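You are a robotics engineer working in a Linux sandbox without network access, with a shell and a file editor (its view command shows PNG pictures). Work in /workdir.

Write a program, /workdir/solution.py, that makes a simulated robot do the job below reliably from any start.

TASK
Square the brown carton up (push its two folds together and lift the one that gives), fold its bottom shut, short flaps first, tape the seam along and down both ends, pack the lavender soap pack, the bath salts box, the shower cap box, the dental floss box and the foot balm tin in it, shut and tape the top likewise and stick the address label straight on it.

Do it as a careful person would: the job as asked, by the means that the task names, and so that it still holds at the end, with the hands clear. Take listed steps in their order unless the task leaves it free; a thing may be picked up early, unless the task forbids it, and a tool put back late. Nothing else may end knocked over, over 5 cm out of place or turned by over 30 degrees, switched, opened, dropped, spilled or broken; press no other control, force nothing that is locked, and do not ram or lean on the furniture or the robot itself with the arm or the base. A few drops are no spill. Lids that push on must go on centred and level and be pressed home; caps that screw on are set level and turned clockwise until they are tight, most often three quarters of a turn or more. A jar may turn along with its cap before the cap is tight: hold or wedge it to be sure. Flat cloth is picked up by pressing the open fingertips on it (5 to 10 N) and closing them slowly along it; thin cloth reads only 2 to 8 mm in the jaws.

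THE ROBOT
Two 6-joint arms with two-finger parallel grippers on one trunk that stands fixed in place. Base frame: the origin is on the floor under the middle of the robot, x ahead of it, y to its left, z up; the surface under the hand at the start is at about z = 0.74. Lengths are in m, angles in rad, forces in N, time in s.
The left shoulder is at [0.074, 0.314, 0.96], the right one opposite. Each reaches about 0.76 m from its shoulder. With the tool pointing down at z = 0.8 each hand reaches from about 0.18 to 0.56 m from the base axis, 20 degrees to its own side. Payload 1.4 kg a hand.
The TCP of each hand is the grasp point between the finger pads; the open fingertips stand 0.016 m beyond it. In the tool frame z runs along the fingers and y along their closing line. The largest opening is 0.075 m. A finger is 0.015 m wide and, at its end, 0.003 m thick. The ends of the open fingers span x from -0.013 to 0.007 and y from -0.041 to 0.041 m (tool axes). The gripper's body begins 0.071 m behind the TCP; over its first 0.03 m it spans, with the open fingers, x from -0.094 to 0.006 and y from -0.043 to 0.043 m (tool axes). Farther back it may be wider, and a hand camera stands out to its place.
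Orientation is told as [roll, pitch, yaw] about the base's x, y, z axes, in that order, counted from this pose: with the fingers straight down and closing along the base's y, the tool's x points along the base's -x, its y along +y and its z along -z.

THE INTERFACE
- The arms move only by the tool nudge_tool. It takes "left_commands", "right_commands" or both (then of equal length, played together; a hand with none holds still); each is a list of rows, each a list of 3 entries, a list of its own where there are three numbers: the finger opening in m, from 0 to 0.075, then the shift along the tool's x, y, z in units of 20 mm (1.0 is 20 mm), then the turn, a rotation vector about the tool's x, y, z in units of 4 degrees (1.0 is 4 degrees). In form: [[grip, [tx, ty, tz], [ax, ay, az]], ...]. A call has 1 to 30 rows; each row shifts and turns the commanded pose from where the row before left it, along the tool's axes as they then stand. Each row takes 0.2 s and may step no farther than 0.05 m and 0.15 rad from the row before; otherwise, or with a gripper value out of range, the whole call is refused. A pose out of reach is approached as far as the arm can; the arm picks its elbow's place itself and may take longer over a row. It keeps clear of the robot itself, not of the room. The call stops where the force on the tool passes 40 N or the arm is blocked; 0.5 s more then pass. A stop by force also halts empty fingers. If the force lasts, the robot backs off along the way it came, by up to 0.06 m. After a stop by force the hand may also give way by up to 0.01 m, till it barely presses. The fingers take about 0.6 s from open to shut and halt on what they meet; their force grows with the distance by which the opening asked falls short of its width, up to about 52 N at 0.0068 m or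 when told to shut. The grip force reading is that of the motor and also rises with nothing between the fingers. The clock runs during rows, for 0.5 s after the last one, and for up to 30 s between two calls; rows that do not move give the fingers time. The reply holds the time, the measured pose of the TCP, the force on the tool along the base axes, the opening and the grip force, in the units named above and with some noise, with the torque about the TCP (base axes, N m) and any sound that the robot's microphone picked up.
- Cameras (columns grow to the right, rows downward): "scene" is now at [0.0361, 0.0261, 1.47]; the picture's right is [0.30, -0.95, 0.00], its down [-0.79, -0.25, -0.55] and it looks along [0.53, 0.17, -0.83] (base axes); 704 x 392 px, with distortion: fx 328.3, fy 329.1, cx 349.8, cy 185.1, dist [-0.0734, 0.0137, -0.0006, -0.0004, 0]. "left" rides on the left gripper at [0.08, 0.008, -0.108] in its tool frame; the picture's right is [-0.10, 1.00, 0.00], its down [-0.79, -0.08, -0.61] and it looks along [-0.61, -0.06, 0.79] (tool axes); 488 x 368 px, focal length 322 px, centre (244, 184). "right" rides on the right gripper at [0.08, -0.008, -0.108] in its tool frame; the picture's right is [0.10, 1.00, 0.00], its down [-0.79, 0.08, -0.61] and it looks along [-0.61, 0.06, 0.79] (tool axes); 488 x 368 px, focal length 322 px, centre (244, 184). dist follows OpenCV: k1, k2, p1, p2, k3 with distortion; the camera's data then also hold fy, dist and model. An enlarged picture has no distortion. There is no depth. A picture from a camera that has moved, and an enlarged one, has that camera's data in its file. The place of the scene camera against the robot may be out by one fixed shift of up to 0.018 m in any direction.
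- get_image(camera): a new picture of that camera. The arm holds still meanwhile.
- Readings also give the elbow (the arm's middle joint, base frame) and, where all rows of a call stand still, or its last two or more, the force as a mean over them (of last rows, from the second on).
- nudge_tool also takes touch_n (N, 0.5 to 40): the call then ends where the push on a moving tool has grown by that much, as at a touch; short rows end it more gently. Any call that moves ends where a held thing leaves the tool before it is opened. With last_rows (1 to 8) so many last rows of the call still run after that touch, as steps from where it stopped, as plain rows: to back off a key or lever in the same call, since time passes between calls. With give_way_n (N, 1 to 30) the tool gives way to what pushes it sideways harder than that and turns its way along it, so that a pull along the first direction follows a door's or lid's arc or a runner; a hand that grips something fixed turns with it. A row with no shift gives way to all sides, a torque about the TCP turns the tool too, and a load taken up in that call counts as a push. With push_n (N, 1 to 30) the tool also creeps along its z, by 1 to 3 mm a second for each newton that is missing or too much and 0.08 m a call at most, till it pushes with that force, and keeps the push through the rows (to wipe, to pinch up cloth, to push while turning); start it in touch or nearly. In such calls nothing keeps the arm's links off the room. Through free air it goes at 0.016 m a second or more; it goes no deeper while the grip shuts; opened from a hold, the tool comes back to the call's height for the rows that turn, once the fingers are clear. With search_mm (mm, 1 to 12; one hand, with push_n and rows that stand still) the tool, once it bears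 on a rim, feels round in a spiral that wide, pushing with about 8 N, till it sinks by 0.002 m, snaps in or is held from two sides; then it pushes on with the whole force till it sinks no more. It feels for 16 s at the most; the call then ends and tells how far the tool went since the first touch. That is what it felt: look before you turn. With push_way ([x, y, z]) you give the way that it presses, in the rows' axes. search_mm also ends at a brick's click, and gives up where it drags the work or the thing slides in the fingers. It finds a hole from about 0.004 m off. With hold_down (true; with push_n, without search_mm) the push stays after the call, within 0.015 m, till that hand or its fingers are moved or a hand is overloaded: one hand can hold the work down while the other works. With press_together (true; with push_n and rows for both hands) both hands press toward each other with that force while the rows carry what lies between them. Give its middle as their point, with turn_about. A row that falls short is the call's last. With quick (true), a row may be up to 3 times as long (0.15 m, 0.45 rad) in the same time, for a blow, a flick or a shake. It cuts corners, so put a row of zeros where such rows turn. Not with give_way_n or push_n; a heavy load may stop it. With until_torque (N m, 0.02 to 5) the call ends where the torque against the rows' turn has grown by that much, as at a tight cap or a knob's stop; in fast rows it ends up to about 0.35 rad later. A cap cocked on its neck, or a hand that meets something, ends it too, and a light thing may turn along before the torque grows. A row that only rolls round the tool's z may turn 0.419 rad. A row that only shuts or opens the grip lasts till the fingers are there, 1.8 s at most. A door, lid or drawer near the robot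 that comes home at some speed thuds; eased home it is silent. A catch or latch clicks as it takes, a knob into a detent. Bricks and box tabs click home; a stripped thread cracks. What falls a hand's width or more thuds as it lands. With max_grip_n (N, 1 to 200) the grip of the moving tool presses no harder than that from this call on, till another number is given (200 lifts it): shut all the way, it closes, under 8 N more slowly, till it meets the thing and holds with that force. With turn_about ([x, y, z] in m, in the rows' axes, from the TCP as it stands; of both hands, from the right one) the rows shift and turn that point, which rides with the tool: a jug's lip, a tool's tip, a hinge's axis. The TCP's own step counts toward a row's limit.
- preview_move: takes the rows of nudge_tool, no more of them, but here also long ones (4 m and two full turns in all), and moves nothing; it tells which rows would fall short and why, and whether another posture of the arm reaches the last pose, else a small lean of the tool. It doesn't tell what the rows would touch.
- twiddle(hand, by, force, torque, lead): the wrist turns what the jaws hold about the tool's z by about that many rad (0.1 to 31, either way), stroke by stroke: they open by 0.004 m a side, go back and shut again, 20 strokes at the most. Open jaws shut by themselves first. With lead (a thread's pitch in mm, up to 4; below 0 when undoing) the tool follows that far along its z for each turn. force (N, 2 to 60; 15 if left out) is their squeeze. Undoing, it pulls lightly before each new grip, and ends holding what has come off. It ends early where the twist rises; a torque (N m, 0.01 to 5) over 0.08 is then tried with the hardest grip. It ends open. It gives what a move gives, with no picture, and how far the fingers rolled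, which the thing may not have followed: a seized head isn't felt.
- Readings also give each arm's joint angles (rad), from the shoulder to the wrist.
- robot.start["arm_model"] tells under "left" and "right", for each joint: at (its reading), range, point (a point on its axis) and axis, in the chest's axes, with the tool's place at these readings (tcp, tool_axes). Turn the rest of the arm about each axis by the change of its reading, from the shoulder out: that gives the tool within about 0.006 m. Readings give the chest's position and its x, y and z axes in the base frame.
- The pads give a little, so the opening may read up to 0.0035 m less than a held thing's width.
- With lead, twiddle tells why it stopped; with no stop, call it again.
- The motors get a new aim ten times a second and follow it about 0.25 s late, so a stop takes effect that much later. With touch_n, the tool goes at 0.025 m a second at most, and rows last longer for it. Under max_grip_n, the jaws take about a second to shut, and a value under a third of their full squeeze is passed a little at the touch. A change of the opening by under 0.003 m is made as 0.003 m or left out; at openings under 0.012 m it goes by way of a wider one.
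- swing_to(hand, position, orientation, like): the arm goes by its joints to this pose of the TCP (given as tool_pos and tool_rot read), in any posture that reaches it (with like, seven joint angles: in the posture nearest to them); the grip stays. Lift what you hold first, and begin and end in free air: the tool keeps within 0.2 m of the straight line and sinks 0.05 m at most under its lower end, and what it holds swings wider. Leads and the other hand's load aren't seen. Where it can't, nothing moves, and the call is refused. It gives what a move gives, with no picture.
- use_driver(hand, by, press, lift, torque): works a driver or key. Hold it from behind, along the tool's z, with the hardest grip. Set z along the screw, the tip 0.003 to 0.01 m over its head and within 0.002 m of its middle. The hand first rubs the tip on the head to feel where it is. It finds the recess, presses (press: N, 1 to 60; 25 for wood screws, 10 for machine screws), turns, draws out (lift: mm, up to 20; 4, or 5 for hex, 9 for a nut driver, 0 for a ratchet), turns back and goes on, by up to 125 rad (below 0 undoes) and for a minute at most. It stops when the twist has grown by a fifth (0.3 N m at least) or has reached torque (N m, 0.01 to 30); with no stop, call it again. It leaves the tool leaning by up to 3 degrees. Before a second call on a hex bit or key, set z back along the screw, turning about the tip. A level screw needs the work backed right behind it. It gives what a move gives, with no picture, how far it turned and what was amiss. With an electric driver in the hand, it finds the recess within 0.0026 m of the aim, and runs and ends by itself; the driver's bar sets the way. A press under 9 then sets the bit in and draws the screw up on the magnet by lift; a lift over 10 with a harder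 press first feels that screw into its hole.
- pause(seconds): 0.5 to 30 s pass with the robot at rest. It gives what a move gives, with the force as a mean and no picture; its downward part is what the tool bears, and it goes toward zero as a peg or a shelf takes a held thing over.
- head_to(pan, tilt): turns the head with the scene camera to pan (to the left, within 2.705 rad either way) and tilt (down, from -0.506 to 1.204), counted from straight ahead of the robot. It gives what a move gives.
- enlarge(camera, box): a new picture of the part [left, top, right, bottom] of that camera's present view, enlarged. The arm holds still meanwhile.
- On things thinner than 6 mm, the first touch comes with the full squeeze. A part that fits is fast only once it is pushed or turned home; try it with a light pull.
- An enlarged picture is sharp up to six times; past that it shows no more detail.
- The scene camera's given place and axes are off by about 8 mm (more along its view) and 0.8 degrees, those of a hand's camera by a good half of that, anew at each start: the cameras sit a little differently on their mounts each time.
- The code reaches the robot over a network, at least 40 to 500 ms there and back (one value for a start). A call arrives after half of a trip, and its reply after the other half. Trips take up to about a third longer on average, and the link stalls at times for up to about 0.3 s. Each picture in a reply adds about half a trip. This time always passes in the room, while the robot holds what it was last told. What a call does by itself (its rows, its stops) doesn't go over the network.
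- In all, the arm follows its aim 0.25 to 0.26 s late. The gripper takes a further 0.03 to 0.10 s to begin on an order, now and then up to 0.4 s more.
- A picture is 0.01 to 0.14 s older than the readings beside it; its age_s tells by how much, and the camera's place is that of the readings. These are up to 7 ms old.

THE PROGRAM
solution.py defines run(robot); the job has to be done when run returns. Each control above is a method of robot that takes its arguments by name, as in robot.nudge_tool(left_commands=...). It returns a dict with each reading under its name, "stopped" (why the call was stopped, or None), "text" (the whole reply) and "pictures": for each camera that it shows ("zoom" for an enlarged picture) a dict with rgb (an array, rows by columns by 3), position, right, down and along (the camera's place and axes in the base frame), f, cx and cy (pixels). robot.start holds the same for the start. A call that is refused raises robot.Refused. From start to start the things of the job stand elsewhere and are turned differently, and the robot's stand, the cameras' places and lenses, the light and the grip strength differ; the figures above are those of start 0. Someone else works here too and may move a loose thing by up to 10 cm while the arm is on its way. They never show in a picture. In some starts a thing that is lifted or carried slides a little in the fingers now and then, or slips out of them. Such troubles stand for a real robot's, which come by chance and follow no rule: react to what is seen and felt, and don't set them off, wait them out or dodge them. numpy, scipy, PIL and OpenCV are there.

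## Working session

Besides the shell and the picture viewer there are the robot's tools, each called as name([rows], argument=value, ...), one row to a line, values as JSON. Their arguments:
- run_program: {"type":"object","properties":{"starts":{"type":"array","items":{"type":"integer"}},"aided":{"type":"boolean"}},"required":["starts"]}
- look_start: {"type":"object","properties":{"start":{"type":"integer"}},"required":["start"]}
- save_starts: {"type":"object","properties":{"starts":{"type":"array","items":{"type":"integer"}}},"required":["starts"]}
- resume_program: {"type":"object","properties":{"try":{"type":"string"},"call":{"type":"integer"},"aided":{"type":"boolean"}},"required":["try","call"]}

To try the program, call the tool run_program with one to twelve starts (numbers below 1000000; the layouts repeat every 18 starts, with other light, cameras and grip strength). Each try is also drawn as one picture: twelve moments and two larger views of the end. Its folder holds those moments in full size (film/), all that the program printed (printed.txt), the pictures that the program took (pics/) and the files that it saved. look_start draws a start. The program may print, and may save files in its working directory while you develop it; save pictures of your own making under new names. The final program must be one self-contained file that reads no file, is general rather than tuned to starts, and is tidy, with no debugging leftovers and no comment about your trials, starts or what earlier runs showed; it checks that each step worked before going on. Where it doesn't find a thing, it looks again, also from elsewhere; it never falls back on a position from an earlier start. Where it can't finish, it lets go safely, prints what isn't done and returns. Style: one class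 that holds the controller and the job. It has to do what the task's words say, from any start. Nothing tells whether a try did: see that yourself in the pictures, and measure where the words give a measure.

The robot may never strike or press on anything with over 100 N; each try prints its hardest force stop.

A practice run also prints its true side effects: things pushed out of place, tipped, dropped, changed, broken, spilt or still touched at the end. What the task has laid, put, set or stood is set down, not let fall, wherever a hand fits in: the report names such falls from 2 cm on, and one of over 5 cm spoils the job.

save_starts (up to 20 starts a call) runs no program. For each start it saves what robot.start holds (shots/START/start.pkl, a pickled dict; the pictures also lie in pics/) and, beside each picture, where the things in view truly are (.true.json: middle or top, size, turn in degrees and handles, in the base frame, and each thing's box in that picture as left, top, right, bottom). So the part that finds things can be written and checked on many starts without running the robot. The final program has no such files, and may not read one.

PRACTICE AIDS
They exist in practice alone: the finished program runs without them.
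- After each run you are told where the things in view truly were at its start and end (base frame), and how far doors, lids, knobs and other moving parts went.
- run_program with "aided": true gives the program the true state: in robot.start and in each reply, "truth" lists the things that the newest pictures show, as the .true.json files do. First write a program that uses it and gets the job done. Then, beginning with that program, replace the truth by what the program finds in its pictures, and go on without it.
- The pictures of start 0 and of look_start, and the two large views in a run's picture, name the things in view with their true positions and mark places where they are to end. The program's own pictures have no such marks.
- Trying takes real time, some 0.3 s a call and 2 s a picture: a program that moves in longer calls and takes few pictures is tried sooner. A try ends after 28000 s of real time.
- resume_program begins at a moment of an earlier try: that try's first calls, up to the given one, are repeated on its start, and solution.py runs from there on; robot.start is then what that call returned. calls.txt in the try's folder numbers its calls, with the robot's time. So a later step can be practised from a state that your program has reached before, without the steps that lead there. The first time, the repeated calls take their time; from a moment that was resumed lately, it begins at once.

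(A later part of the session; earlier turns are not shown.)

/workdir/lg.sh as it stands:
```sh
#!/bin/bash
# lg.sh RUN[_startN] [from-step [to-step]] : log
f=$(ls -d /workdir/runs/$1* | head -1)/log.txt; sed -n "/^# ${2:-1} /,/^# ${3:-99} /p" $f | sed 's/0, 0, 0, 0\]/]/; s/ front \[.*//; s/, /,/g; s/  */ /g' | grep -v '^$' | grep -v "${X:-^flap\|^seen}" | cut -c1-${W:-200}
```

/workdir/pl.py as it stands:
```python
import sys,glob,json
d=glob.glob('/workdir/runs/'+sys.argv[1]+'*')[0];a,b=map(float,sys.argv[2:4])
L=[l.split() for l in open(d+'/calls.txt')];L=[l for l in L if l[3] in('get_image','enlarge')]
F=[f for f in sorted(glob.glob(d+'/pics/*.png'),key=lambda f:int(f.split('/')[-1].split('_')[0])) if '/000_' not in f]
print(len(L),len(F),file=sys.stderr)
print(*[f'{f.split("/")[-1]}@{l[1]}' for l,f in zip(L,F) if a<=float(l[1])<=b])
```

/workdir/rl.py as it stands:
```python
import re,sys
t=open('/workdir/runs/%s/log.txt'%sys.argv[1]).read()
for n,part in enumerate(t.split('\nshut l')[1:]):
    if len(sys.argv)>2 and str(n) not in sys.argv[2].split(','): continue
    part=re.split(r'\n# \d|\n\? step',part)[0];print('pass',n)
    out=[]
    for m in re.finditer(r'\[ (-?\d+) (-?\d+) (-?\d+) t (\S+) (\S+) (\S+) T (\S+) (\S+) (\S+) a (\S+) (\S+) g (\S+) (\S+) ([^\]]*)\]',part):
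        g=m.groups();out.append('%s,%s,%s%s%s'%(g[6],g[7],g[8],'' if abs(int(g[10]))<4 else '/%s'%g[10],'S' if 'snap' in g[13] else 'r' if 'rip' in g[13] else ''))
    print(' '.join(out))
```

View /workdir/runs/132_start127/film.png

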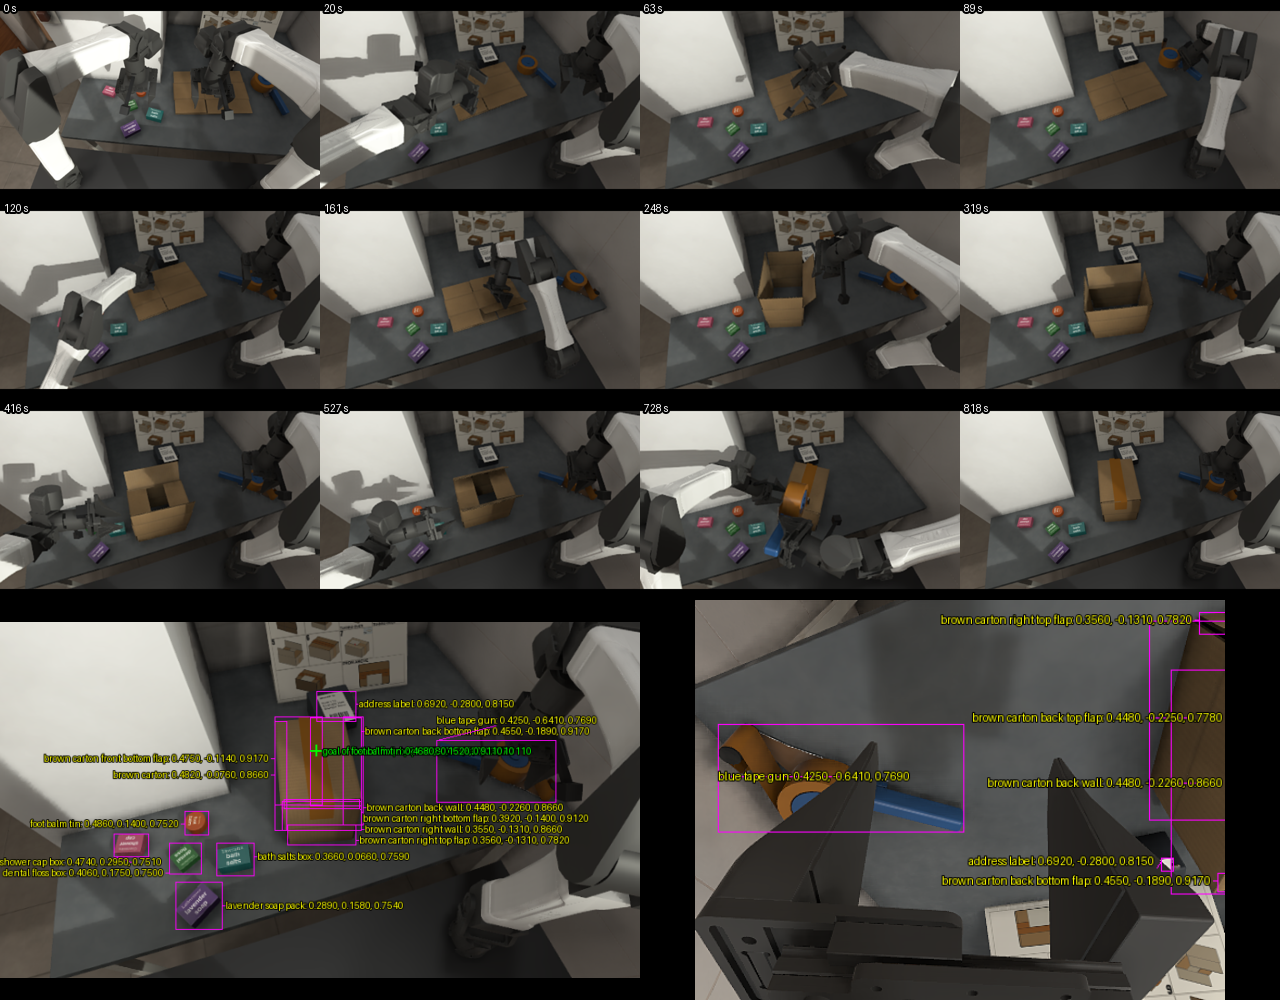

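```bash
cd /workdir && sed -n 165,360p src/e_move.py; cat src/f_tape.py
```

```text
        self.leave_flap(hand, grip[2])
        self.look_over()

    def berth(self, T, half, more=()):
        """The room of a block on its way (..., poses, 4, 4), less a margin: to the things and the table's edge."""
        points = rim_of(T, half)
        small = corners_of([part for name in THINGS for part in self.room.get(name, ())] + list(more))
        gap = np.minimum(self.free_space(points), block_distance((T, half), small).min((-1, -2)))
        return np.minimum(gap - 0.012, self.on_table(points).min((-1, -2)) + 0.01)

    def tipped(self, start, way, counts, end_x, end_y, turn):
        """The carton's poses through a quarter turn about its short axis, close over the table."""
        (middle, half), x, y = self.hull(), start[..., 0, 3], start[..., 1, 3]
        keys = [(x, y, 0, 0, 0)] * 2 + [((x + end_x) / 2, (y + end_y) / 2, turn / 2, 45, 0.012),
                                        (end_x, end_y, turn, 90, 0)]
        x, y, yaw, roll, lift = glide(keys, counts)
        carton = flat_pose(x, y, yaw) @ pose(R=start[..., :3, :3]) @ spun(Y, way * roll)
        return raised(carton, TABLE + lift - corners_of([(carton @ middle, half)])[..., 2].min(-1))

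    def tipping_rate(self, hand, hold, cartons, skew=0, other=False):
        """The room for a hand that tips the carton. Where given, the other hand's joints count at the start."""
        (middle, half), poses = self.hull(), cartons @ hold
        ends = poses[:, ::4] @ off_flap(skew)
        rooms = [self.rate(hand, poses, (), opening=0.004, other=False, more=placed(cartons, carton_panels(90.0)[:4])),
                 self.rate(hand, ends, (), opening=0.036, other=False),
                 self.berth(cartons[:, 1:] @ middle, half) - 0.005]
        if other is not False:
            rooms.append(self.rate(hand, joined(poses[:, :1], poses[:, :1], ends[:, :1]), (), opening=0.036,
                                   other=other))
        return np.min(rooms, 0)

    def upright_rate(self, hand, wall, start, way, mate, along, side, skew, *end):
        """How well a hand takes the carton, which stands on its end, over from its mate's pose and tips it upright."""
        cartons, mates = self.tipped(start, way, (1, 2, 2), *end), mate @ moved(0, 0, vec(0, -0.06, 0))
        room = self.tipping_rate(hand, self.flap_hold(wall, along, side, skew), cartons, skew,
                                 inverse(OTHER[hand], mates)[0])
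        room = np.minimum(room, self.flap_room(wall, along, side, skew) + 0.004)
        return np.minimum(room, 0.012) + 0.1 * self.packing_rate(cartons[:, -1:])

    def tip_over(self, hand, hold, way, end):
        """Turns the carton, which a hand holds by a flap, through a quarter turn and sets it down."""
        cartons = self.tipped(self.carton, way, (1, 9, 9), *end)
        self.stands = [cartons[-1], self.carton]
        self.load[hand] = np.r_[self.weight * 0.7 * Z, place(inv(hold))]
        self.follow(hand, raised(cartons, 0.003) @ hold)
        self.load[hand], self.carton = None, cartons[-1]
        self.move(hand, raised(self.carton, -0.001) @ hold, 0.002)
        self.check_flap(hand)

    def press_on(self, hand, hold):
        self.move(hand, hold, 0.008)
        self.follow(hand, [hold] * 3, push=np.outer(vec(0.3, 0.7, 1), -HOLD_DOWN * Z))

    def ease_off(self, hand):
        """Ends a push and draws the fingers off along their own length, so that the card does not come along."""
        hold = self.aimed(hand)
        self.follow(hand, [hold, hold] + list(hold @ moved(0, 0, vec(-0.005, -0.011, -0.018))) + [lifted(hold)])

    def hold_down(self, hand, mates, push):
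        """Presses a hand on the taped top, clear of the other hand's poses and ready to bear that hand's push."""
        top = self.carton @ spun(X, 180) @ moved(0, 0, HINGE[0] + CARD / 2)
        mate, near = inverse(OTHER[hand], mates)[0], apply(inv(top), place(mates[-1]))
        mate[1] += bend_for(OTHER[hand], mate[1], push)

        def rating(x, y, azimuth, tilt, spin):
            hold = pressing(top, x, y, azimuth, tilt, spin)
            room = self.rate(hand, joined(hold, hold, lifted(hold)), push=-HOLD_DOWN * Z - push, opening=HOLD_OPENING,
                             other=mate, more=self.panels()[:4])
            away = 0.02 * np.abs(x - near[0] / 2) + 0.1 * np.abs(y - 0.7 * near[1])
            return np.minimum(room, 0.015) - (5e-5 * tilt + 0.06 * edgewise(hold) + away)[:, 0]

        choice, rate = self.search(rating, [(-0.08, 0.08), (-0.055, 0.055), (-180, 180), (0, 55), (-180, 180)], 0.005)
        print('!hold', np.round(choice, 2), r1([rate]))
        self.demand(rate + 0.01, 'hold the carton down')
        self.travel(hand, lifted(pressing(top, *choice)), HOLD_OPENING)
        self.press_on(hand, pressing(top, *choice))

    def corner_rate(self, hand, carton, wall, end):
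        """The room for a hand that comes to the end of a lower long flap. The carton's z points down."""
        poses = carton @ moved(end * (1 - wall) * vec(0, 0.045), 0, 0) @ corner_grip(wall, end, 0.03, 50)
        return self.rate(hand, poses, ('table',), other=False, more=[(PLATE[0], PLATE[1] + 0.006)])

    def plan_turning(self):
        """The hand, the wall, the corner and the numbers with which the carton is best stood on an end wall."""
        def best(hand, wall, end, next_wall):
            def rating(height, tilt, *choice):
                hold, way = corner_grip(wall, end, height, tilt), end * (1 - wall)
                cartons = self.tipped(self.carton, way, (1, 2, 2), *choice[:3])
                entry = self.carton @ moved(0.045 * way, 0, 0) @ hold
                return np.min([self.tipping_rate(hand, hold, cartons) + 0.004,
                               self.rate(hand, entry, other=False, more=[(PLATE[0], PLATE[1] + 0.006)]),
                               self.upright_rate(OTHER[hand], next_wall, cartons[:, -1:], way, cartons[:, -1:] @ hold,
                                                 *choice[3:])], 0)

            choice, rate = self.search(rating, [(0.022, 0.033), (46, 58)] + TIPPING_RANGES[3:] + TIPPING_RANGES, 0.004)
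            return rate, hand, wall, end, choice

        options = [best(hand, wall, end, next_wall) for hand in HANDS for wall in (FRONT, BACK) for end in (-1, 1)
                   if self.corner_rate(hand, self.carton, wall, end) > -0.015
                   for next_wall in (FRONT, BACK)]
        return max(options, key=lambda option: option[0], default=[-1, 'left', 0, 0, 0])

    def stand_on_end(self):
        """One hand holds the carton down; the other grips a lower long flap's end, tips the carton and keeps hold."""
        rate, hand, wall, end, choice = self.plan_turning()
        print('!end', r1([rate]), hand, wall, end, np.round(choice, 2))
        self.demand(rate, 'turn the carton over')
        hold, mate = corner_grip(wall, end, *choice[:2]), OTHER[hand]
        outward, across = (self.carton @ wall_frame(90.0, wall))[:3, :2].T * end
        push, drift = -(3.5 + self.failures % 3) * outward, np.zeros(3)

        def entry(gaps):
            return pose(np.outer(gaps, outward) + drift) @ self.carton @ hold

        self.travel(hand, entry(0.045)[0], 0.046)
        self.hold_down(mate, entry([0.045, 0, 0]), push)
        self.glance(hand)
        # The inner finger bends the short flap out of its way, and is steered so as not to slide off it.
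        for gaps in np.split(np.linspace(0.044, 0, 15), 5) + [np.zeros(2)]:
            pushes = np.outer(np.clip(1 - gaps / 0.025, 0, 1), push)
            self.play({hand: self.steps(hand, entry(gaps), push=pushes),
                       mate: self.steps(mate, [self.aimed(mate)] * len(gaps), push=-pushes - HOLD_DOWN * Z)})
            drift += 0.6 * across * (across @ place(self.carton @ hold - self.tool(hand)))
            self.rep('in',0)
        self.follow(hand, [self.aimed(hand)] * 2, 0, push=push, max_grip_n=200)
        self.play({hand: self.steps(hand, [self.carton @ hold]),
                   mate: self.steps(mate, [self.aimed(mate)], push=-HOLD_DOWN * Z)})
        if not self.has_flap(hand):
            self.follow(hand, entry(np.linspace(0, 0.045, 8)), 0.012)
        self.ease_off(mate)
        self.park(mate)
        self.check_flap(hand)
        self.tip_over(hand, hold, end * (1 - wall), choice[2:5])
        return hand

    def stand_upright(self, holder):
        """Takes the carton, which stands on its end, over from the hand that may still hold it, and tips it upright."""
        way = np.sign(self.carton[2, 0])

        def best(hand, wall):
            rating = partial(self.upright_rate, hand, wall, self.carton, way, self.aimed(OTHER[hand]))
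            choice, rate = self.search(rating, TIPPING_RANGES, 0.004)
            return rate, hand, wall, choice

        for attempt in range(4):
            self.survey([self.scene_picture(place(self.carton), 0.24)], (0.012, 0.012, 0), (1, 1, 5), 0,
                        [[3, 8] * 2, [0] * 4], (30, 20, 12, 6, 3, 3))
            options = [best(hand, wall) for hand in HANDS if hand != holder for wall in (FRONT, BACK)]
            rate, hand, wall, choice = max(options, key=lambda option: option[0])
            print('!upright', r1([rate]), hand, wall, np.round(choice, 2))
            hold = self.flap_hold(wall, *choice[:3])
            with suppress(Trouble):
                self.take_flap(hand, hold, choice[2])
                break
            print('?handover')
            self.leave_flap(hand, choice[2])
            self.park(hand)
        if holder:
            self.leave_flap(holder, 0, 0.07)
            self.park(holder)
        self.check_flap(hand)
        self.tip_over(hand, hold, way, choice[3:])
        self.leave_flap(hand, choice[2])

    def change_ends(self):
        self.carton, self.shear, self.flaps = self.carton @ spun(Y, 180), 90.0, np.array([[0.0] * 4, [90.0] * 4])

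    def can_turn(self):
        """Tells whether the carton could be turned over from where it stands, once its bottom is shut."""
        present = self.carton, self.shear, self.flaps
        self.change_ends()
        rate = self.plan_turning()[0]
        print('!canturn', r1([rate]))
        self.carton, self.shear, self.flaps = present
        return rate > 0.001

    def turn_over(self):
        """Turns the carton onto its taped bottom in two quarter turns, from however it stands by now."""
        if self.is_shut():
            self.change_ends()
        for self.carton in self.stands:
            with suppress(Trouble):
                self.look_over(2, 0)
                break
        holder = self.stand_on_end() if self.carton[2, 2] < -0.5 else None
        if self.carton[2, 2] < 0.5:
            self.stand_upright(holder)
        self.carton = flat_pose(*self.carton[:2, 3], yaw_of(self.carton), TABLE + HINGE[0] + CARD / 2)
        self.look_over(5)


    # ---------------------------------------------------------------- carrying things

    def take(self, hand, name, grasp, opening):
        """Comes down on a thing that lies on the table, grips it and lifts it."""
        self.travel(hand, lifted(self.things[name] @ grasp, HOVER), opening)
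        if not self.still_there(name, hand):
            raise Trouble(f'the {name} has been moved')
        goal = self.things[name] @ grasp
        self.follow(hand, lifted(goal, HOVER * vec(1, 0.8, 0.6, 0.4, 0.22, 0.1, 0.03, 0)))
        self.grip(hand, 0, max_grip_n=GOODS_GRIP if name in GOODS else 200)
        self.carried[hand] = name, grasp, max(self.state[hand + '_grip_width'], 0.017)
        self.check_grip(hand)
        self.homes.setdefault(name, self.things[name])
        del self.room[name]
        self.held[hand] = balls_of(grasp, self.sizes.get(name))
        self.load[hand] = np.r_[Z, 0, 0, 0] if name in GOODS else np.r_[3.4 * Z, apply(inv(grasp), (0.02, 0, 0.028))]
        self.move(hand, raised(goal, 0.08), 0.015)
        self.check_grip(hand)

    def holding(self, hand):
        name, _, width = self.carried[hand]
        least, most = (width - 0.012, 0.072) if name in GOODS else (width - 0.002, 0.026)
        return least < self.state[hand + '_grip_width'] < most

    def check_grip(self, hand):
        if not self.holding(hand):
            raise Trouble(f'the {self.carried[hand][0]} is not between the fingers')

    def release(self, hand, opening):
        self.grip(hand, opening)
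        self.carried[hand] = self.held[hand] = self.load[hand] = None

    def lay(self, hand, spot):
        """Sets what the hand carries down on the table."""
        name, grasp, _ = self.carried[hand]
        self.travel(hand, raised(spot @ grasp, 0.05))
        self.move(hand, raised(spot @ grasp, 0.002), 0.01)
        self.load[hand] = None
        self.move(hand, spot @ grasp)
        self.check_grip(hand)
        self.release(hand, min(self.state[hand + '_grip_width'] + 0.038, OPEN))
        self.put(name, spot)
        self.move(hand, raised(spot @ grasp, 0.08))

    # ---------------------------------------------------------------- the tape gun

    def carrying_rate(self, spot, along, tilt):
        ways = joined(*(around(T @ carrying(along, tilt)) for T in (self.things['gun'], spot)))
        room = self.rate('right', ways, ('tips', 'gun'), opening=0.06, other=False)
        return np.minimum(room, 0.018) - (0.1 * np.abs(along + 0.062) + 1e-4 * np.abs(tilt - 20))[:, 0]

    def move_gun(self, spot):
        """Takes the gun to another place on the table and makes sure that it lies there."""
        choice, rate = self.search(lambda *choice: self.carrying_rate(spot, *choice), CARRYING_RANGES)
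        print('!carry', np.round(choice, 3), r1([rate]))
        self.take('right', 'gun', carrying(*choice), 0.06)
        self.lay('right', spot)
        self.park('right')
        change = inv(spot) @ self.find('gun')
        if np.linalg.norm(place(change)) > 0.025 or abs(yaw_of(change)) > 12:
            raise Trouble('the tape gun does not lie where it should')

    def taking_rate(self, spot):
        return self.rate('right', around(spot @ TAPING), ('tips', 'gun'), opening=0.06, other=False)

    def turning_place(self):
        """A free place where the gun can be laid down with the one grasp and taken with the other."""
        carton, = placed(self.carton, [self.hull()])

        def rating(x, y, yaw, *choice):
            spot = flat_pose(x, y, yaw)
            points = apply(spot, GUN_BALLS[:, :3])
            gaps = np.min([self.free_space(points, ('gun',)), self.on_table(points).min((-1, -2)),
                           block_distance(carton, points).min((-1, -2))], 0)
            room = np.minimum(self.taking_rate(spot), gaps - 0.02)
            return np.minimum(room, 0.018) + self.carrying_rate(spot, *choice) - 0.05 * points[..., 1].max((-1, -2))

        choice, rate = self.search(rating, [(0.25, 0.65), (-0.7, -0.25), (-130, 130)] + CARRYING_RANGES, 0.05)
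        print('!park', np.round(choice, 3), r1([rate]))
        return flat_pose(*choice[:3])
< truncated lines 272-279 >
...ess, hold = self.taping_poses(carton, *left)
        box = [block((-0.1135, -0.0785, -0.2), (0.1135, 0.0785, 0), seam)]
        keys = [(0.15, -TAIL, first), (0.15, -TAIL, first), (ROLLED, 0.02, first), (0.105, 0.012, second),
                (change_x, 0.012, third), (-0.08, 0.012, fourth), (-0.1135, 0.012, fourth),
                (-ROLLED, -LAST_TAIL, last), (-ROLLED - 0.015, -LAST_TAIL, CUTTING)]
        gun = gun_at(seam, *glide(keys, (1, 1, 1, 2, 2, 1, 1, 2))) @ TAPING
        presses, holds = raised(press, vec(0, 0.08)), joined(hold, lifted(hold))
        options = dict(ignore=('gun',), opening=HANDLE_WIDTH, held=balls_of(TAPING))
        holding = inverse('left', holds)[0]
        room = np.min([self.rate('left', joined(presses, holds), ('tips', 'gun'), -SHUTTING * Z, opening=0.05,
                                 other=False, more=box),
                       self.rate('right', gun[:, :5], other=inverse('left', press)[0], **options),
                       self.rate('right', gun[:, 4:5], other=holding[:, 1:], **options),
                       self.rate('right', gun[:, 4:], other=holding[:, :1], **options),
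                       self.rate('right', gun[:, 7:9], push=roller_push(seam, vec(-2, ALONG_WALL), vec(-ALONG_TOP, -2)),
                                 other=False, **options)], 0)
        arm, radii = arm_balls('left', holding[:, :1], 0)
        handle = apply(gun[:, 5:] @ inv(TAPING), GUN_BALLS[:1, :3])
        gaps = ball_gap(arm[..., 3:12, :], radii[3:12], handle, GUN_BALLS[:1, 3])
        room = np.minimum(room, gaps.min(-1) - HANDLE_ROOM)
        along = vec(0, -6, -3, 0, 0, 0, 0, -2, 6, 6, 0)
        pushes = roller_push(seam, along, vec(0, 0, -6, -8, -8, -8, -8, -8, -2, 0, 0))
        for left_pose, force, part in ((press, SHUTTING, slice(5)), (hold, HOLD_DOWN, slice(4, None))):
            gap = commanded_gap(left_pose, counter_push(seam, along[part], force), gun[:, part], pushes[..., part, :])
            room = np.minimum(room, gap - 0.018)
        if not self.packed:
            corners = [self.corner_rate('right', carton @ spun(Y, 180), wall, end) for wall in (FRONT, BACK)
                       for end in (-1, 1)]
            room = np.minimum(room, np.max(corners, 0) + 0.004)
        askew = np.maximum(np.abs(wrap(yaw_of(carton) + 47, 180)) - 18, 0)
        awkward = 0.2 * np.maximum(0.43 - carton[..., 0, 3], 0) + 5e-4 * askew + 0.06 * edgewise(hold)
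        for other in shunned:
            turn = np.abs(wrap(yaw_of(carton) - yaw_of(other), 180))
            away = np.linalg.norm(place(carton - other), axis=-1) + 0.005 * turn
            awkward = awkward + 0.2 * np.maximum(0.1 - away, 0)
        return np.minimum(room, 0.016) - (awkward + 3e-5 * (left[1] + left[4] + np.abs(first - 92))
                                          + 1e-5 * (np.abs(first - second) + np.abs(second - third)))[:, 0]

    def roller(self, seam):
        return apply(inv(seam) @ self.tool('right') @ inv(TAPING), ROLLER)

    def roll(self, seam, point, pitch, push, steered):
        """Takes the roller on to a point in the seam's frame with a push, which the left hand helps the carton to bear.

        The roller is steered across the seam and in the given further ways.
        """
        start, goal = self.rolling[:7], np.r_[point, push, pitch]
        stages = int(np.ceil(max(*np.abs(goal - start) / np.r_[[0.012] * 3, [1.5] * 3, 7], 1)))
        gains = 0.4 * Y + 0.6 * np.abs(steered)
        for stage in range(1, stages + 1):
            miss = np.clip(self.rolling[:3] - self.roller(seam), -0.012, 0.012)
            trim = self.rolling[7:] * np.where(gains + (np.abs(push) < 2), 1, 0.75) + gains * miss
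            aim = np.r_[start + (goal - start) * stage / stages, np.clip(trim, -TRIMS, TRIMS)]
            values, self.rolling = np.linspace(self.rolling, aim, 4)[1:], aim
            poses = gun_at(seam @ pose(values[:, :3] + values[:, 7:]), 0, 0, values[:, 6]) @ TAPING
            steps = {'right': self.steps('right', poses, 0, roller_push(seam, values[:, 3], values[:, 5]))}
            if self.bearing:
                steps['left'] = self.steps('left', [self.aimed('left')] * 3,
                                           push=counter_push(seam, values[:, 3], self.bearing))
            self.play(steps)
            self.sounds += [(sound, *self.roller(seam)[::2])
                            for sound in ('rip', 'snap') if sound in self.state['text']]
            self.rollrep(seam)

    def roller_offset(self, seam):
        """How far the roller lies beside the seam. The left hand's camera sees both between its fingers."""
        picture, shares = self.hand_picture('left'), np.linspace(0, 1, 40) ** 1.5
        _, saturation, brightness = colours(picture['rgb'])

        def pixels(near, far):
            return project(picture, apply(seam, vec(-0.08 + 0.19 * shares, near + (far - near) * shares, 0)))

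        def darkness(*ends):
            left, middle, right = (sample(brightness, pixels(*ends) + (gap, 0)) for gap in (-4, 0, 4))
            return np.clip(np.minimum(left, right) - middle, 0, 0.25).mean(-1)

        grid = np.meshgrid(np.arange(-0.008, 0.008, 0.0005), np.arange(-0.02, 0.02, 0.0005))
        nears, fars = (part.reshape(-1, 1) for part in grid)
        best = darkness(nears, fars).argmax()
        card = np.median([sample(saturation, pixels(nears[best, None], fars[best]) + (gap, 0)) for gap in (-8, 8)])
        across = np.arange(-0.07, 0.04, 0.001)
        band = project(picture, apply(seam, vec(0.138, fars[best] + across, np.linspace(0.002, 0.016, 10)[:, None])))
        edges = np.correlate((sample(saturation, band) > 1.6 * card).mean(0), np.repeat([-1, 1], 10) / 10, 'same')
        offset = across[10 + edges[10:-10].argmax()] + TAPE_WIDTH / 2
        print('!offset', r1([offset, nears[best, 0], fars[best, 0]]), r1([darkness(nears[best, None], fars[best])[0], edges[10:-10].max()], 100))
        return offset if darkness(nears[best, None], fars[best]) > 0.05 and edges[10:-10].max() > 0.25 else 0.0

    def line_up(self, seam, pitch):
        """Brings the roller to the seam's far end. Gives the line that the hand follows to keep it on the seam."""
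        self.travel('right', gun_at(seam, 0.15, 0, pitch) @ TAPING)
        self.rolling, self.sounds, shift = np.r_[0.15, 0, 0, 0, 0, 0, pitch, 0, 0, 0], [], 0.0
        for _ in range(3):
            self.check_grip('right')
            self.roll(seam, (0.15, -shift, 0), pitch, 0 * X, X + Z)
            error = self.roller_offset(seam) - self.roller(seam)[1]
            change, shift = error - shift, error
            if abs(shift) > 0.018 + 0.005 * self.failures:
                raise Trouble('the tape gun has shifted in the fingers')
            if abs(change) < 0.006:
                break
        self.rolling[1] += shift
        return seam @ moved(0, -shift, 0)

    def steer_from(self, point):
        """Takes a point as the one to which the roller is steered, without changing the command."""
        self.rolling[7:] += self.rolling[:3] - point
        self.rolling[:3] = point

    def roll_up(self, seam, pitch):
        """Rolls gently up the end wall till the roller sinks in at its edge, and lifts it over lest it jump."""
        level = self.roller(seam)[0]
        for _ in range(16):
            x, _, z = self.roller(seam)
            if x < level - 0.003:
                self.steer_from(vec(x, 0, z))
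                break
            self.roll(seam, self.rolling[:3] + 0.003 * Z, pitch, -GENTLY * X, Z)
        else:
            raise Trouble('the tape gun does not get up the wall')
        if x > level - 0.018:
            self.rolling[7] = 0
            self.roll(seam, (x, 0, z), pitch, 0 * X, Z)
            for x in (x, level - 0.019, level - 0.019):
                self.roll(seam, (x, 0, z + 0.008), pitch, 0 * X, X + Z)
        self.roll(seam, (x, 0, ROLLER_RADIUS), pitch, -ALONG_TOP * Z, X)

    def roll_down(self, seam, pitch):
        """Rolls gently along the top till the roller has dropped round its end."""
        level = self.roller(seam)[2]
        for _ in range(20):
            _, aside, sunk = level * Z - self.roller(seam)
            if abs(aside) > 0.013:
                break
            if sunk > 0.018:
                return self.steer_from(vec(-ROLLED, 0, level - sunk))
            step = -0.004 * X if sunk < 0.005 else vec(-0.002, 0, -0.003)
            self.roll(seam, self.rolling[:3] + step, pitch, 1.2 * X * (sunk > 0.011) - GENTLY * Z, X * (sunk < 0.005))
        raise Trouble('the tape gun does not get round the corner')

    def flap_left_open(self):
        """Tells whether the left hand's camera sees card where a long flap would be if it stood upright."""
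        picture = self.hand_picture('left')
        beside = picture['clear'] * (cv2.dilate(silhouette(picture, self.panels()), np.ones((31, 31))) == 0)
        areas = [beside * (silhouette(picture, [flap]) > 0) for flap in placed(self.carton, carton_panels(90.0)[4:8:2])]
        print('!open', [(int(area.sum()), round(100 * (picture['card'] * area).sum() / (area.sum() + 500))) for area in areas])
        return any((picture['card'] * area).sum() > 0.27 * (area.sum() + 500) for area in areas)

    def press_shut(self, left):
        """Presses both long flaps down, each with one fingertip of the left hand, and keeps them so."""
        for _ in range(3):
            self.travel('left', raised(self.taping_poses(self.carton, *left)[1], 0.08), OPEN)
            self.glance('left')
            press, rest = self.taping_poses(self.carton, *left)[1], self.flaps[UPPER, ::2].copy()
            if rest.min() < LEAST_CREASE:
                break
            hover = pose(0.048 * Z - self.carton[:3, 1] * FLAP / 2 * np.diff(np.sin(rest * DEG))) @ press
            self.move('left', hover, 0.01)
            self.play({'left': [self.steps('left', [between(hover, press, k)], OPEN - 0.041 * k,
                                           -Z * min(SHUTTING, 2 + 26 * k))[0] for k in np.linspace(0, 1, 14)]})
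            self.flaps[UPPER, ::2] = 90
            share, = self.survey([self.scene_picture(place(self.carton), 0.22)], (0.008, 0.008, 0), (0, 0, 3))
            self.rep('shut',0)
            shut = (share > 0.7 and self.state['left_grip_width'] < 0.0365
                    and (rest.min() > 48 or not self.flap_left_open()))
            self.flaps[UPPER, ::2] = rest.clip(52)
            if shut:
                return
            print('?press', share)
            self.follow('left', raised(self.aimed('left'), np.linspace(0, 0.09, 12)))
            self.look_over(8)
        raise Trouble('the long flaps do not go down together')

    def tape(self):
        """Shuts the long flaps and runs one strip of tape up the one end, along the seam and down the other."""
        for wall in (FRONT, BACK):
            if self.flaps[UPPER, wall] < LEAST_CREASE + 2:
                self.crease(wall)
        if self.taking_rate(self.things['gun']) < 0:
            self.move_gun(self.turning_place())
        shunned = []
        while True:
            choice = self.arrange(partial(self.taping_rate, shunned), TAPING_RANGES, 0.005)
            if self.packed or len(shunned) > 2 or self.can_turn():
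                break
            shunned.append(self.carton)
        first, second, change_x, third, fourth, last, *left = choice
        self.park('left')
        self.take('right', 'gun', TAPING, 0.06)
        self.press_shut(left)
        seam, _, hold = self.taping_poses(self.carton, *left)
        seam = self.line_up(seam, first)
        try:
            self.bearing = SHUTTING
            self.run_tape(seam, hold, second, change_x, third, fourth, last)
        finally:
            self.lift_gun(seam)
            self.bearing = 0
        self.ease_off('left')
        self.park('left')
        self.lay('right', self.things['gun'])
        self.look_over()
        if not (self.is_shut() and self.taped()):
            raise Trouble('the tape does not cover the seam')

    def taped(self):
        """Tells whether the tape was heard to run unbroken, and the whole seam is deeper in colour than bare card."""
        seam = seam_of(self.carton)
        picture = self.scene_picture(place(seam), 0.16)
        points = vec(np.linspace(-0.1, 0.1, 21)[:, None], vec(-0.01, 0.01, -0.05, 0.05), 0)
        saturation = sample(colours(picture['rgb'])[1], project(picture, apply(seam, points)))
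        print('!taped', r1(saturation[:, :2].min(1) / np.median(saturation[:, 2:]), 10))
        print('!tail', r1(sample(colours(picture['rgb'])[1], project(picture, apply(seam, vec(-.1135, vec(0, .05), -np.arange(.01, .08, .01)[:, None])))).T / np.median(saturation[:, 2:]), 10))
        tails = {np.sign(x) for sound, x, z in self.sounds if sound == 'rip' and z < -0.03}
        return ((saturation[:, :2] > 1.3 * np.median(saturation[:, 2:])).all() and len(tails) == 2
                and not any(sound == 'snap' and z > -0.03 for sound, x, z in self.sounds))

    def run_tape(self, seam, hold, second, change_x, third, fourth, last):
        first, top, end = self.rolling[6], ROLLER_RADIUS * Z, vec(-ROLLED, 0, -LAST_TAIL)
        self.roll(seam, (0.145, 0, -TAIL), first, 0 * X, X + Z)
        self.roll(seam, (ROLLED + 0.002, 0, -TAIL), first, 0 * X, X + Z)
        self.roll(seam, (ROLLED, 0, -TAIL), first, -ALONG_WALL * X, Z)
        self.roll(seam, (ROLLED, 0, -0.018), first, -ALONG_WALL * X, Z)
        if not self.sounds:
            raise Trouble('the tape does not take on the wall')
        self.roll(seam, (ROLLED, 0, -0.012), first, -GENTLY * X, Z)
        self.roll_up(seam, first)
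        self.roll(seam, top + 0.08 * X, second, -ALONG_TOP * Z, X)
        self.roll(seam, top + change_x * X, third, -ALONG_TOP * Z, X)
        self.flaps[UPPER, ::2], self.bearing = 90, 0
        self.ease_off('left')
        self.travel('left', lifted(hold), HOLD_OPENING)
        self.press_on('left', hold)
        self.bearing = HOLD_DOWN
        self.rep('hold',0)
        self.roll(seam, top - 0.08 * X, fourth, -ALONG_TOP * Z, X)
        self.roll(seam, top - 0.094 * X, fourth, -GENTLY * Z, X)
        self.roll_down(seam, fourth)
        self.roll(seam, self.rolling[:3] - 0.012 * Z, fourth, ALONG_WALL * X, Z)
        self.roll(seam, end, last, ALONG_WALL * X, Z)
        for pitch in np.arange(last + 6, CUTTING, 5):
            self.roll(seam, end, pitch, ALONG_WALL * X, Z)
            if 'snap' in self.state['text']:
                break
        self.rep('cut',0)

    def lift_gun(self, seam):
        """Takes the roller off the carton, from wherever it has got to."""
        if not self.holding('right'):
            return
        (x, _, z), pitch = self.rolling[:3], self.rolling[6]
        self.roll(seam, (x, 0, z), pitch, 0 * X, Z)
        self.roll(seam, (x + 0.024 * np.sign(x), 0, z) if z < 0.008 else (x, 0, z + 0.02), pitch, 0 * X, Z)
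        self.move('right', raised(self.aimed('right'), min(0.05 - z, 0.1)), 0.012)
```

```bash
cd /workdir && python3 rl.py 132_start127 2>&1 | tail -40; python3 pl.py 132_start127 660 795; W=200 X='^seen' ./lg.sh 132_start127 | sed -n '/^# 6/,/^# 7/p' | tail -50
```

```text
pass 0
144,-5,2 146,-8,-13 142,-8,-25 142,-6,-32 139,-7,-42 139,-6,-52 132,-8,-52 122,-5,-51 123,-6,-50 123,-6,-50 123,-9,-52r 122,-9,-51 122,-9,-40 123,-8,-32r 123,-8,-23 123,-8,-13r 121,-8,-14 123,-7,-9 123,-8,-9 124,-8,-9 123,-8,-5 122,-6,-2 118,-4,5 117,-4,5 119,-4,4r 114,-4,10 109,-3,12 98,-5,13 98,-4,13 99,-7,13 100,-6,13 102,-2,12 101,-3,12 102,-3,12 101,-4,13 100,-4,12 91,-5,12 78,-5,13r 67,-4,13r 53,-5,12r 42,-6,12 25,-8,13r 15,-6,13r 5,-6,13 -8,-7,12r -18,-8,12 -27,-6,13r -40,-8,11r -49,-6,13 -61,-6,13r -73,-7,11 -85,-7,11r -85,-6,12 -92,-5,12 -97,-2,12r -99,-2,14 -105,-2,11 -105,-1,13 -113,-1,13 -119,0,11 -129,-1,-1 -130,-2,-10 -131,-2,-13 -130,-2,-13r -130,0,-12 -130,0,-15 -130,0,-27r -130,2,-42r -133,-7,-57 -134,-14,-59 -137,-12,-58S -138,-8,-60/4 -140,-1,-59 -145,8,-61 -156,20,-59 -169,25,-58 -183,24,-63
374_zoom.png@790.1 375_zoom.png@791.1 376_zoom.png@792.1 378_zoom.png@793.8
# 6 taping the bottom t=558 cpu=96
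!here [ 95.644 96.816 0.019 77.579 37.433 22. -0.076 23.009 -0.049 -32.341 49.445 192.512] [-85]
!there [ 0.422 -0.174 148.605 87.24 70.687 0.048 66.607 34.465 35.99 -0.069 43.332 -0.055 -65.925 35.189 104.336] [6]
!drag 1 [4] left 0 [ 0.08 1. 63. ] [422,-174,149] [0]
!glance left [0,-1,0] [-1,0,2,0] [11,83]
!ripple 44(3) 81(20) 45(111) 91(143)
flap l[76,-43,84]F[-1,-1,-1]w2.5 r[-256,168,134]F[0,0,1]w23.6 BBF=45.7 C[497,-166,866]y90t90 FBF=45.4 
!survey [421,-180,866] [148,87] [44,91,46,91,] [97]
!ripple 45(137) 87(10) 47(108) 93(12)
!survey [421,-180,866] [148,87] [44,91,46,91,] [98]
!ripple 45(140) 91(11) 47(106) 93(13)
!here [ 90.224 84.113 0.046 83.287 29.704 34.806 -0.053 36.001 -0.081 -70.524 43.493 160.187] [7]
!canturn [6]
found gun r [423,-644,-130] [-5,-3,0] 20
!glance left [1,-1,-1] [-1,0,-1,0] [9,90]
!ripple 45(131) 91(22) 45(119) 93(68)
!survey [422,-178,866] [148,87] [90,91,90,93,] [100]
shut l[62,0,51]F[2,-1,18]w34.6 r[-235,358,-47]F[0,1,-1]w21.8 C[468,-111,866]y148t90 
!open [(15177,1),(5228,0)]
[ 150 -1 2 t 5 2 7 T 144 -5 2 a 0 1 g 0 0 ]!offset [-3,1,-2] [19,81]
[ 150 -1 -11 t 6 2 6 T 146 -8 -13 a 0 2 g -1 0 ][ 149 -2 -23 t 5 2 6 T 142 -8 -25 a 0 1 g -1 -1 ][ 147 0 -30 t 4 2 8 T 142 -6 -32 a 0 1 g -1 0 ][ 146 -1 -41 t 4 2 8 T 139 -7 -42 a 0 1 g -1 -1 ][ 145 -
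[ 31 -2 11 t -13 1 0 T 25 -8 13 a -1 1 g -1 0 rip][ 21 -2 10 t -10 2 0 T 15 -6 13 a -1 1 g 0 0 rip][ 9 -2 10 t -9 3 0 T 5 -6 13 a -1 1 g 0 1 ][ -2 -2 10 t -7 4 0 T -8 -7 12 a -1 1 g 0 0 rip][ -13 -2 1
[ -107 -12 -56 t 1 4 1 T -133 -7 -57 a -17 2 g 0 1 ]MOVED brown carton [2,9,0,4,0] roll:2327 run_tape:2508 tape:2461
[ -99 -16 -56 t 1 8 0 T -134 -14 -59 a -22 3 g 0 0 ]MOVED brown carton [5,4,-2,3,0] roll:2327 run_tape:2508 tape:2461
[ -94 -14 -57 t 1 13 0 T -137 -12 -58 a -25 3 g 0 0 snap]cut l[88,-54,46]F[-3,0,11]w40.3 r[205,-28,134]F[4,3,0]w22.0 C[482,-76,866]y170t90 
[ -96 -8 -59 t 1 18 -1 T -138 -8 -60 a -26 4 g -1 0 ][ -100 -3 -58 t 1 18 1 T -140 -1 -59 a -25 3 g 0 0 ][ -111 4 -60 t 1 18 1 T -145 8 -61 a -23 3 g -1 0 ][ -124 10 -58 t 1 17 3 T -156 20 -59 a -22 1
!ripple 66(3) -42(3) 65(4) 43(3)
!survey [451,-176,866] [154,86] [90,91,90,93,] [33]
!ripple 10(2) -42(4) 54(5) 41(5)
?look again 0.02001332318559987
!survey [463,-154,866] [169,88] [90,91,90,93,] [94]
!ripple 39(3) -27(5) 11(6) 43(9)
!survey [463,-154,866] [169,88] [90,91,90,93,] [94]
!ripple 39(3) -27(5) 11(6) 43(9)
!taped [24,25,26,26,26,25,27,25,25,25,27,26,26,26,26,27,26,27,24,25,25]
!tail [25,25,25,26,25,23,10,10,9,11,10,11,10,10,10,10]
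# 7 turning the carton over t=793 cpu=13874 74
```

```bash
cd /workdir && grep -n "# 6\|# 7" runs/132_start127/log.txt; awk '/^# 6/,/^# 7/' runs/132_start127/log.txt | grep -v ripple | tail -12 | sed 's/\]\[/]\n[/g; s/\]MOVED/]\nMOVED/g; s/\]cut/]\ncut/g; s/\]hold/]\nhold/g' | tail -70; grep -n "rollrep" -A14 src/x_dev.py | head -40
```

```text
153:# 6 taping the bottom t=558 cpu=96
193:# 7 turning the carton over t=793 cpu=138
[ -94 -14 -57 t 1 13 0 T -137 -12 -58 a -25 3 g 0 0  snap]
cut l[88,-54,46]F[-3,0,11]w40.3 r[205,-28,134]F[4,3,0]w22.0 C[482,-76,866]y170t90 
[ -96 -8 -59 t 1 18 -1 T -138 -8 -60 a -26 4 g -1 0 ]
[ -100 -3 -58 t 1 18 1 T -140 -1 -59 a -25 3 g 0 0 ]
[ -111 4 -60 t 1 18 1 T -145 8 -61 a -23 3 g -1 0 ]
[ -124 10 -58 t 1 17 3 T -156 20 -59 a -22 1 g 0 0 ]
[ -138 9 -58 t 1 12 3 T -169 25 -58 a -22 1 g 0 1 ]
[ -150 3 -62 t 1 9 3 T -183 24 -63 a -22 2 g 0 0 ]!survey [443, -183, 866] [147, 86] [90, 91, 90, 93, 0, 0, 0, 0] [30] front [489, -121, 866]
!survey [451, -176, 866] [154, 86] [90, 91, 90, 93, 0, 0, 0, 0] [33] front [490, -110, 866]
seen l[447,-443,133]F[0,0,-1]w40.0 r[73,308,133]F[0,0,0]w59.9 C[482,-76,866]y170t90 
?look again 0.02001332318559987
!survey [463, -154, 866] [169, 88] [90, 91, 90, 93, 0, 0, 0, 0] [94] front [481, -80, 866]
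!survey [463, -154, 866] [169, 88] [90, 91, 90, 93, 0, 0, 0, 0] [94] front [481, -80, 866]
seen l[317,-525,133]F[0,0,-1]w40.0 r[162,300,133]F[0,0,0]w59.9 C[482,-76,866]y170t90 
!taped [24, 25, 26, 26, 26, 25, 27, 25, 25, 25, 27, 26, 26, 26, 26, 27, 26, 27, 24, 25, 25]
!tail [25, 25, 25, 26, 25, 23, 10, 10, 9, 11, 10, 11, 10, 10, 10, 10]

# 7 turning the carton over t=793 cpu=138
65:    def rollrep(s,S):
66-        L=s.tool('right')@inv(TAPING);g,c=s.truth('blue tape gun'),s.truth('brown carton');e=[]
67-        if g and c and g.get('handles'):
68-            a,b=unit(L[:3,:3]@vec(-.093,-.0174,0)),unit(np.array(g['handles'][0])-g['centre']);R=from_rotvec(np.cross(a,b))@L[:3,:3]
69-            P=np.array(g['centre'])+R@(ROLLER-vec(0,0,.029));C=s.carton.copy();C=pose(R=spun(Z,wrap(c['yaw']-yaw_of(C),180))[:3,:3]@C[:3,:3])
70-            C[:3,3]=np.array(c['centre'])-place(C@wall_frame(90.,0)@moved(0,-CARD/2,0));St=C@inv(s.carton)@S
71-            e=['T',*r1(apply(inv(St),P)),'a',*r1((St[:3,:3].T@R[:,2])[[0,2]]/DEG,1),'g',*r1(np.cross(a,b)@L[:3,:3]/DEG,1)[1:]]
72-        print('[',*r1(s.roller(S)),'t',*r1(s.rolling[7:]),*e,s.state.get('text','').partition('heard:')[2].split('\n')[0],end=']')
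73-    def rep(s,t,w=.22,P=None,C=None):
74-        C=s.carton if C is None else C
75-        if w: s.scene_picture(place(C) if P is None else P,w)
76-        print(t,*[f"{h[0]}{r1(apply(inv(C),s.tip(h)))}F{r1(s.force(h)@C[:3,:3],1)}w{s.state[h+'_grip_width']*1e3:.1f}".replace(' ','') for h in HANDS],s.angles(),s.state['stopped'][:60] if s.state.get('stopped') else '')
77-
78-import pickle,json,time,sys,builtins
79-LOG=[]
```

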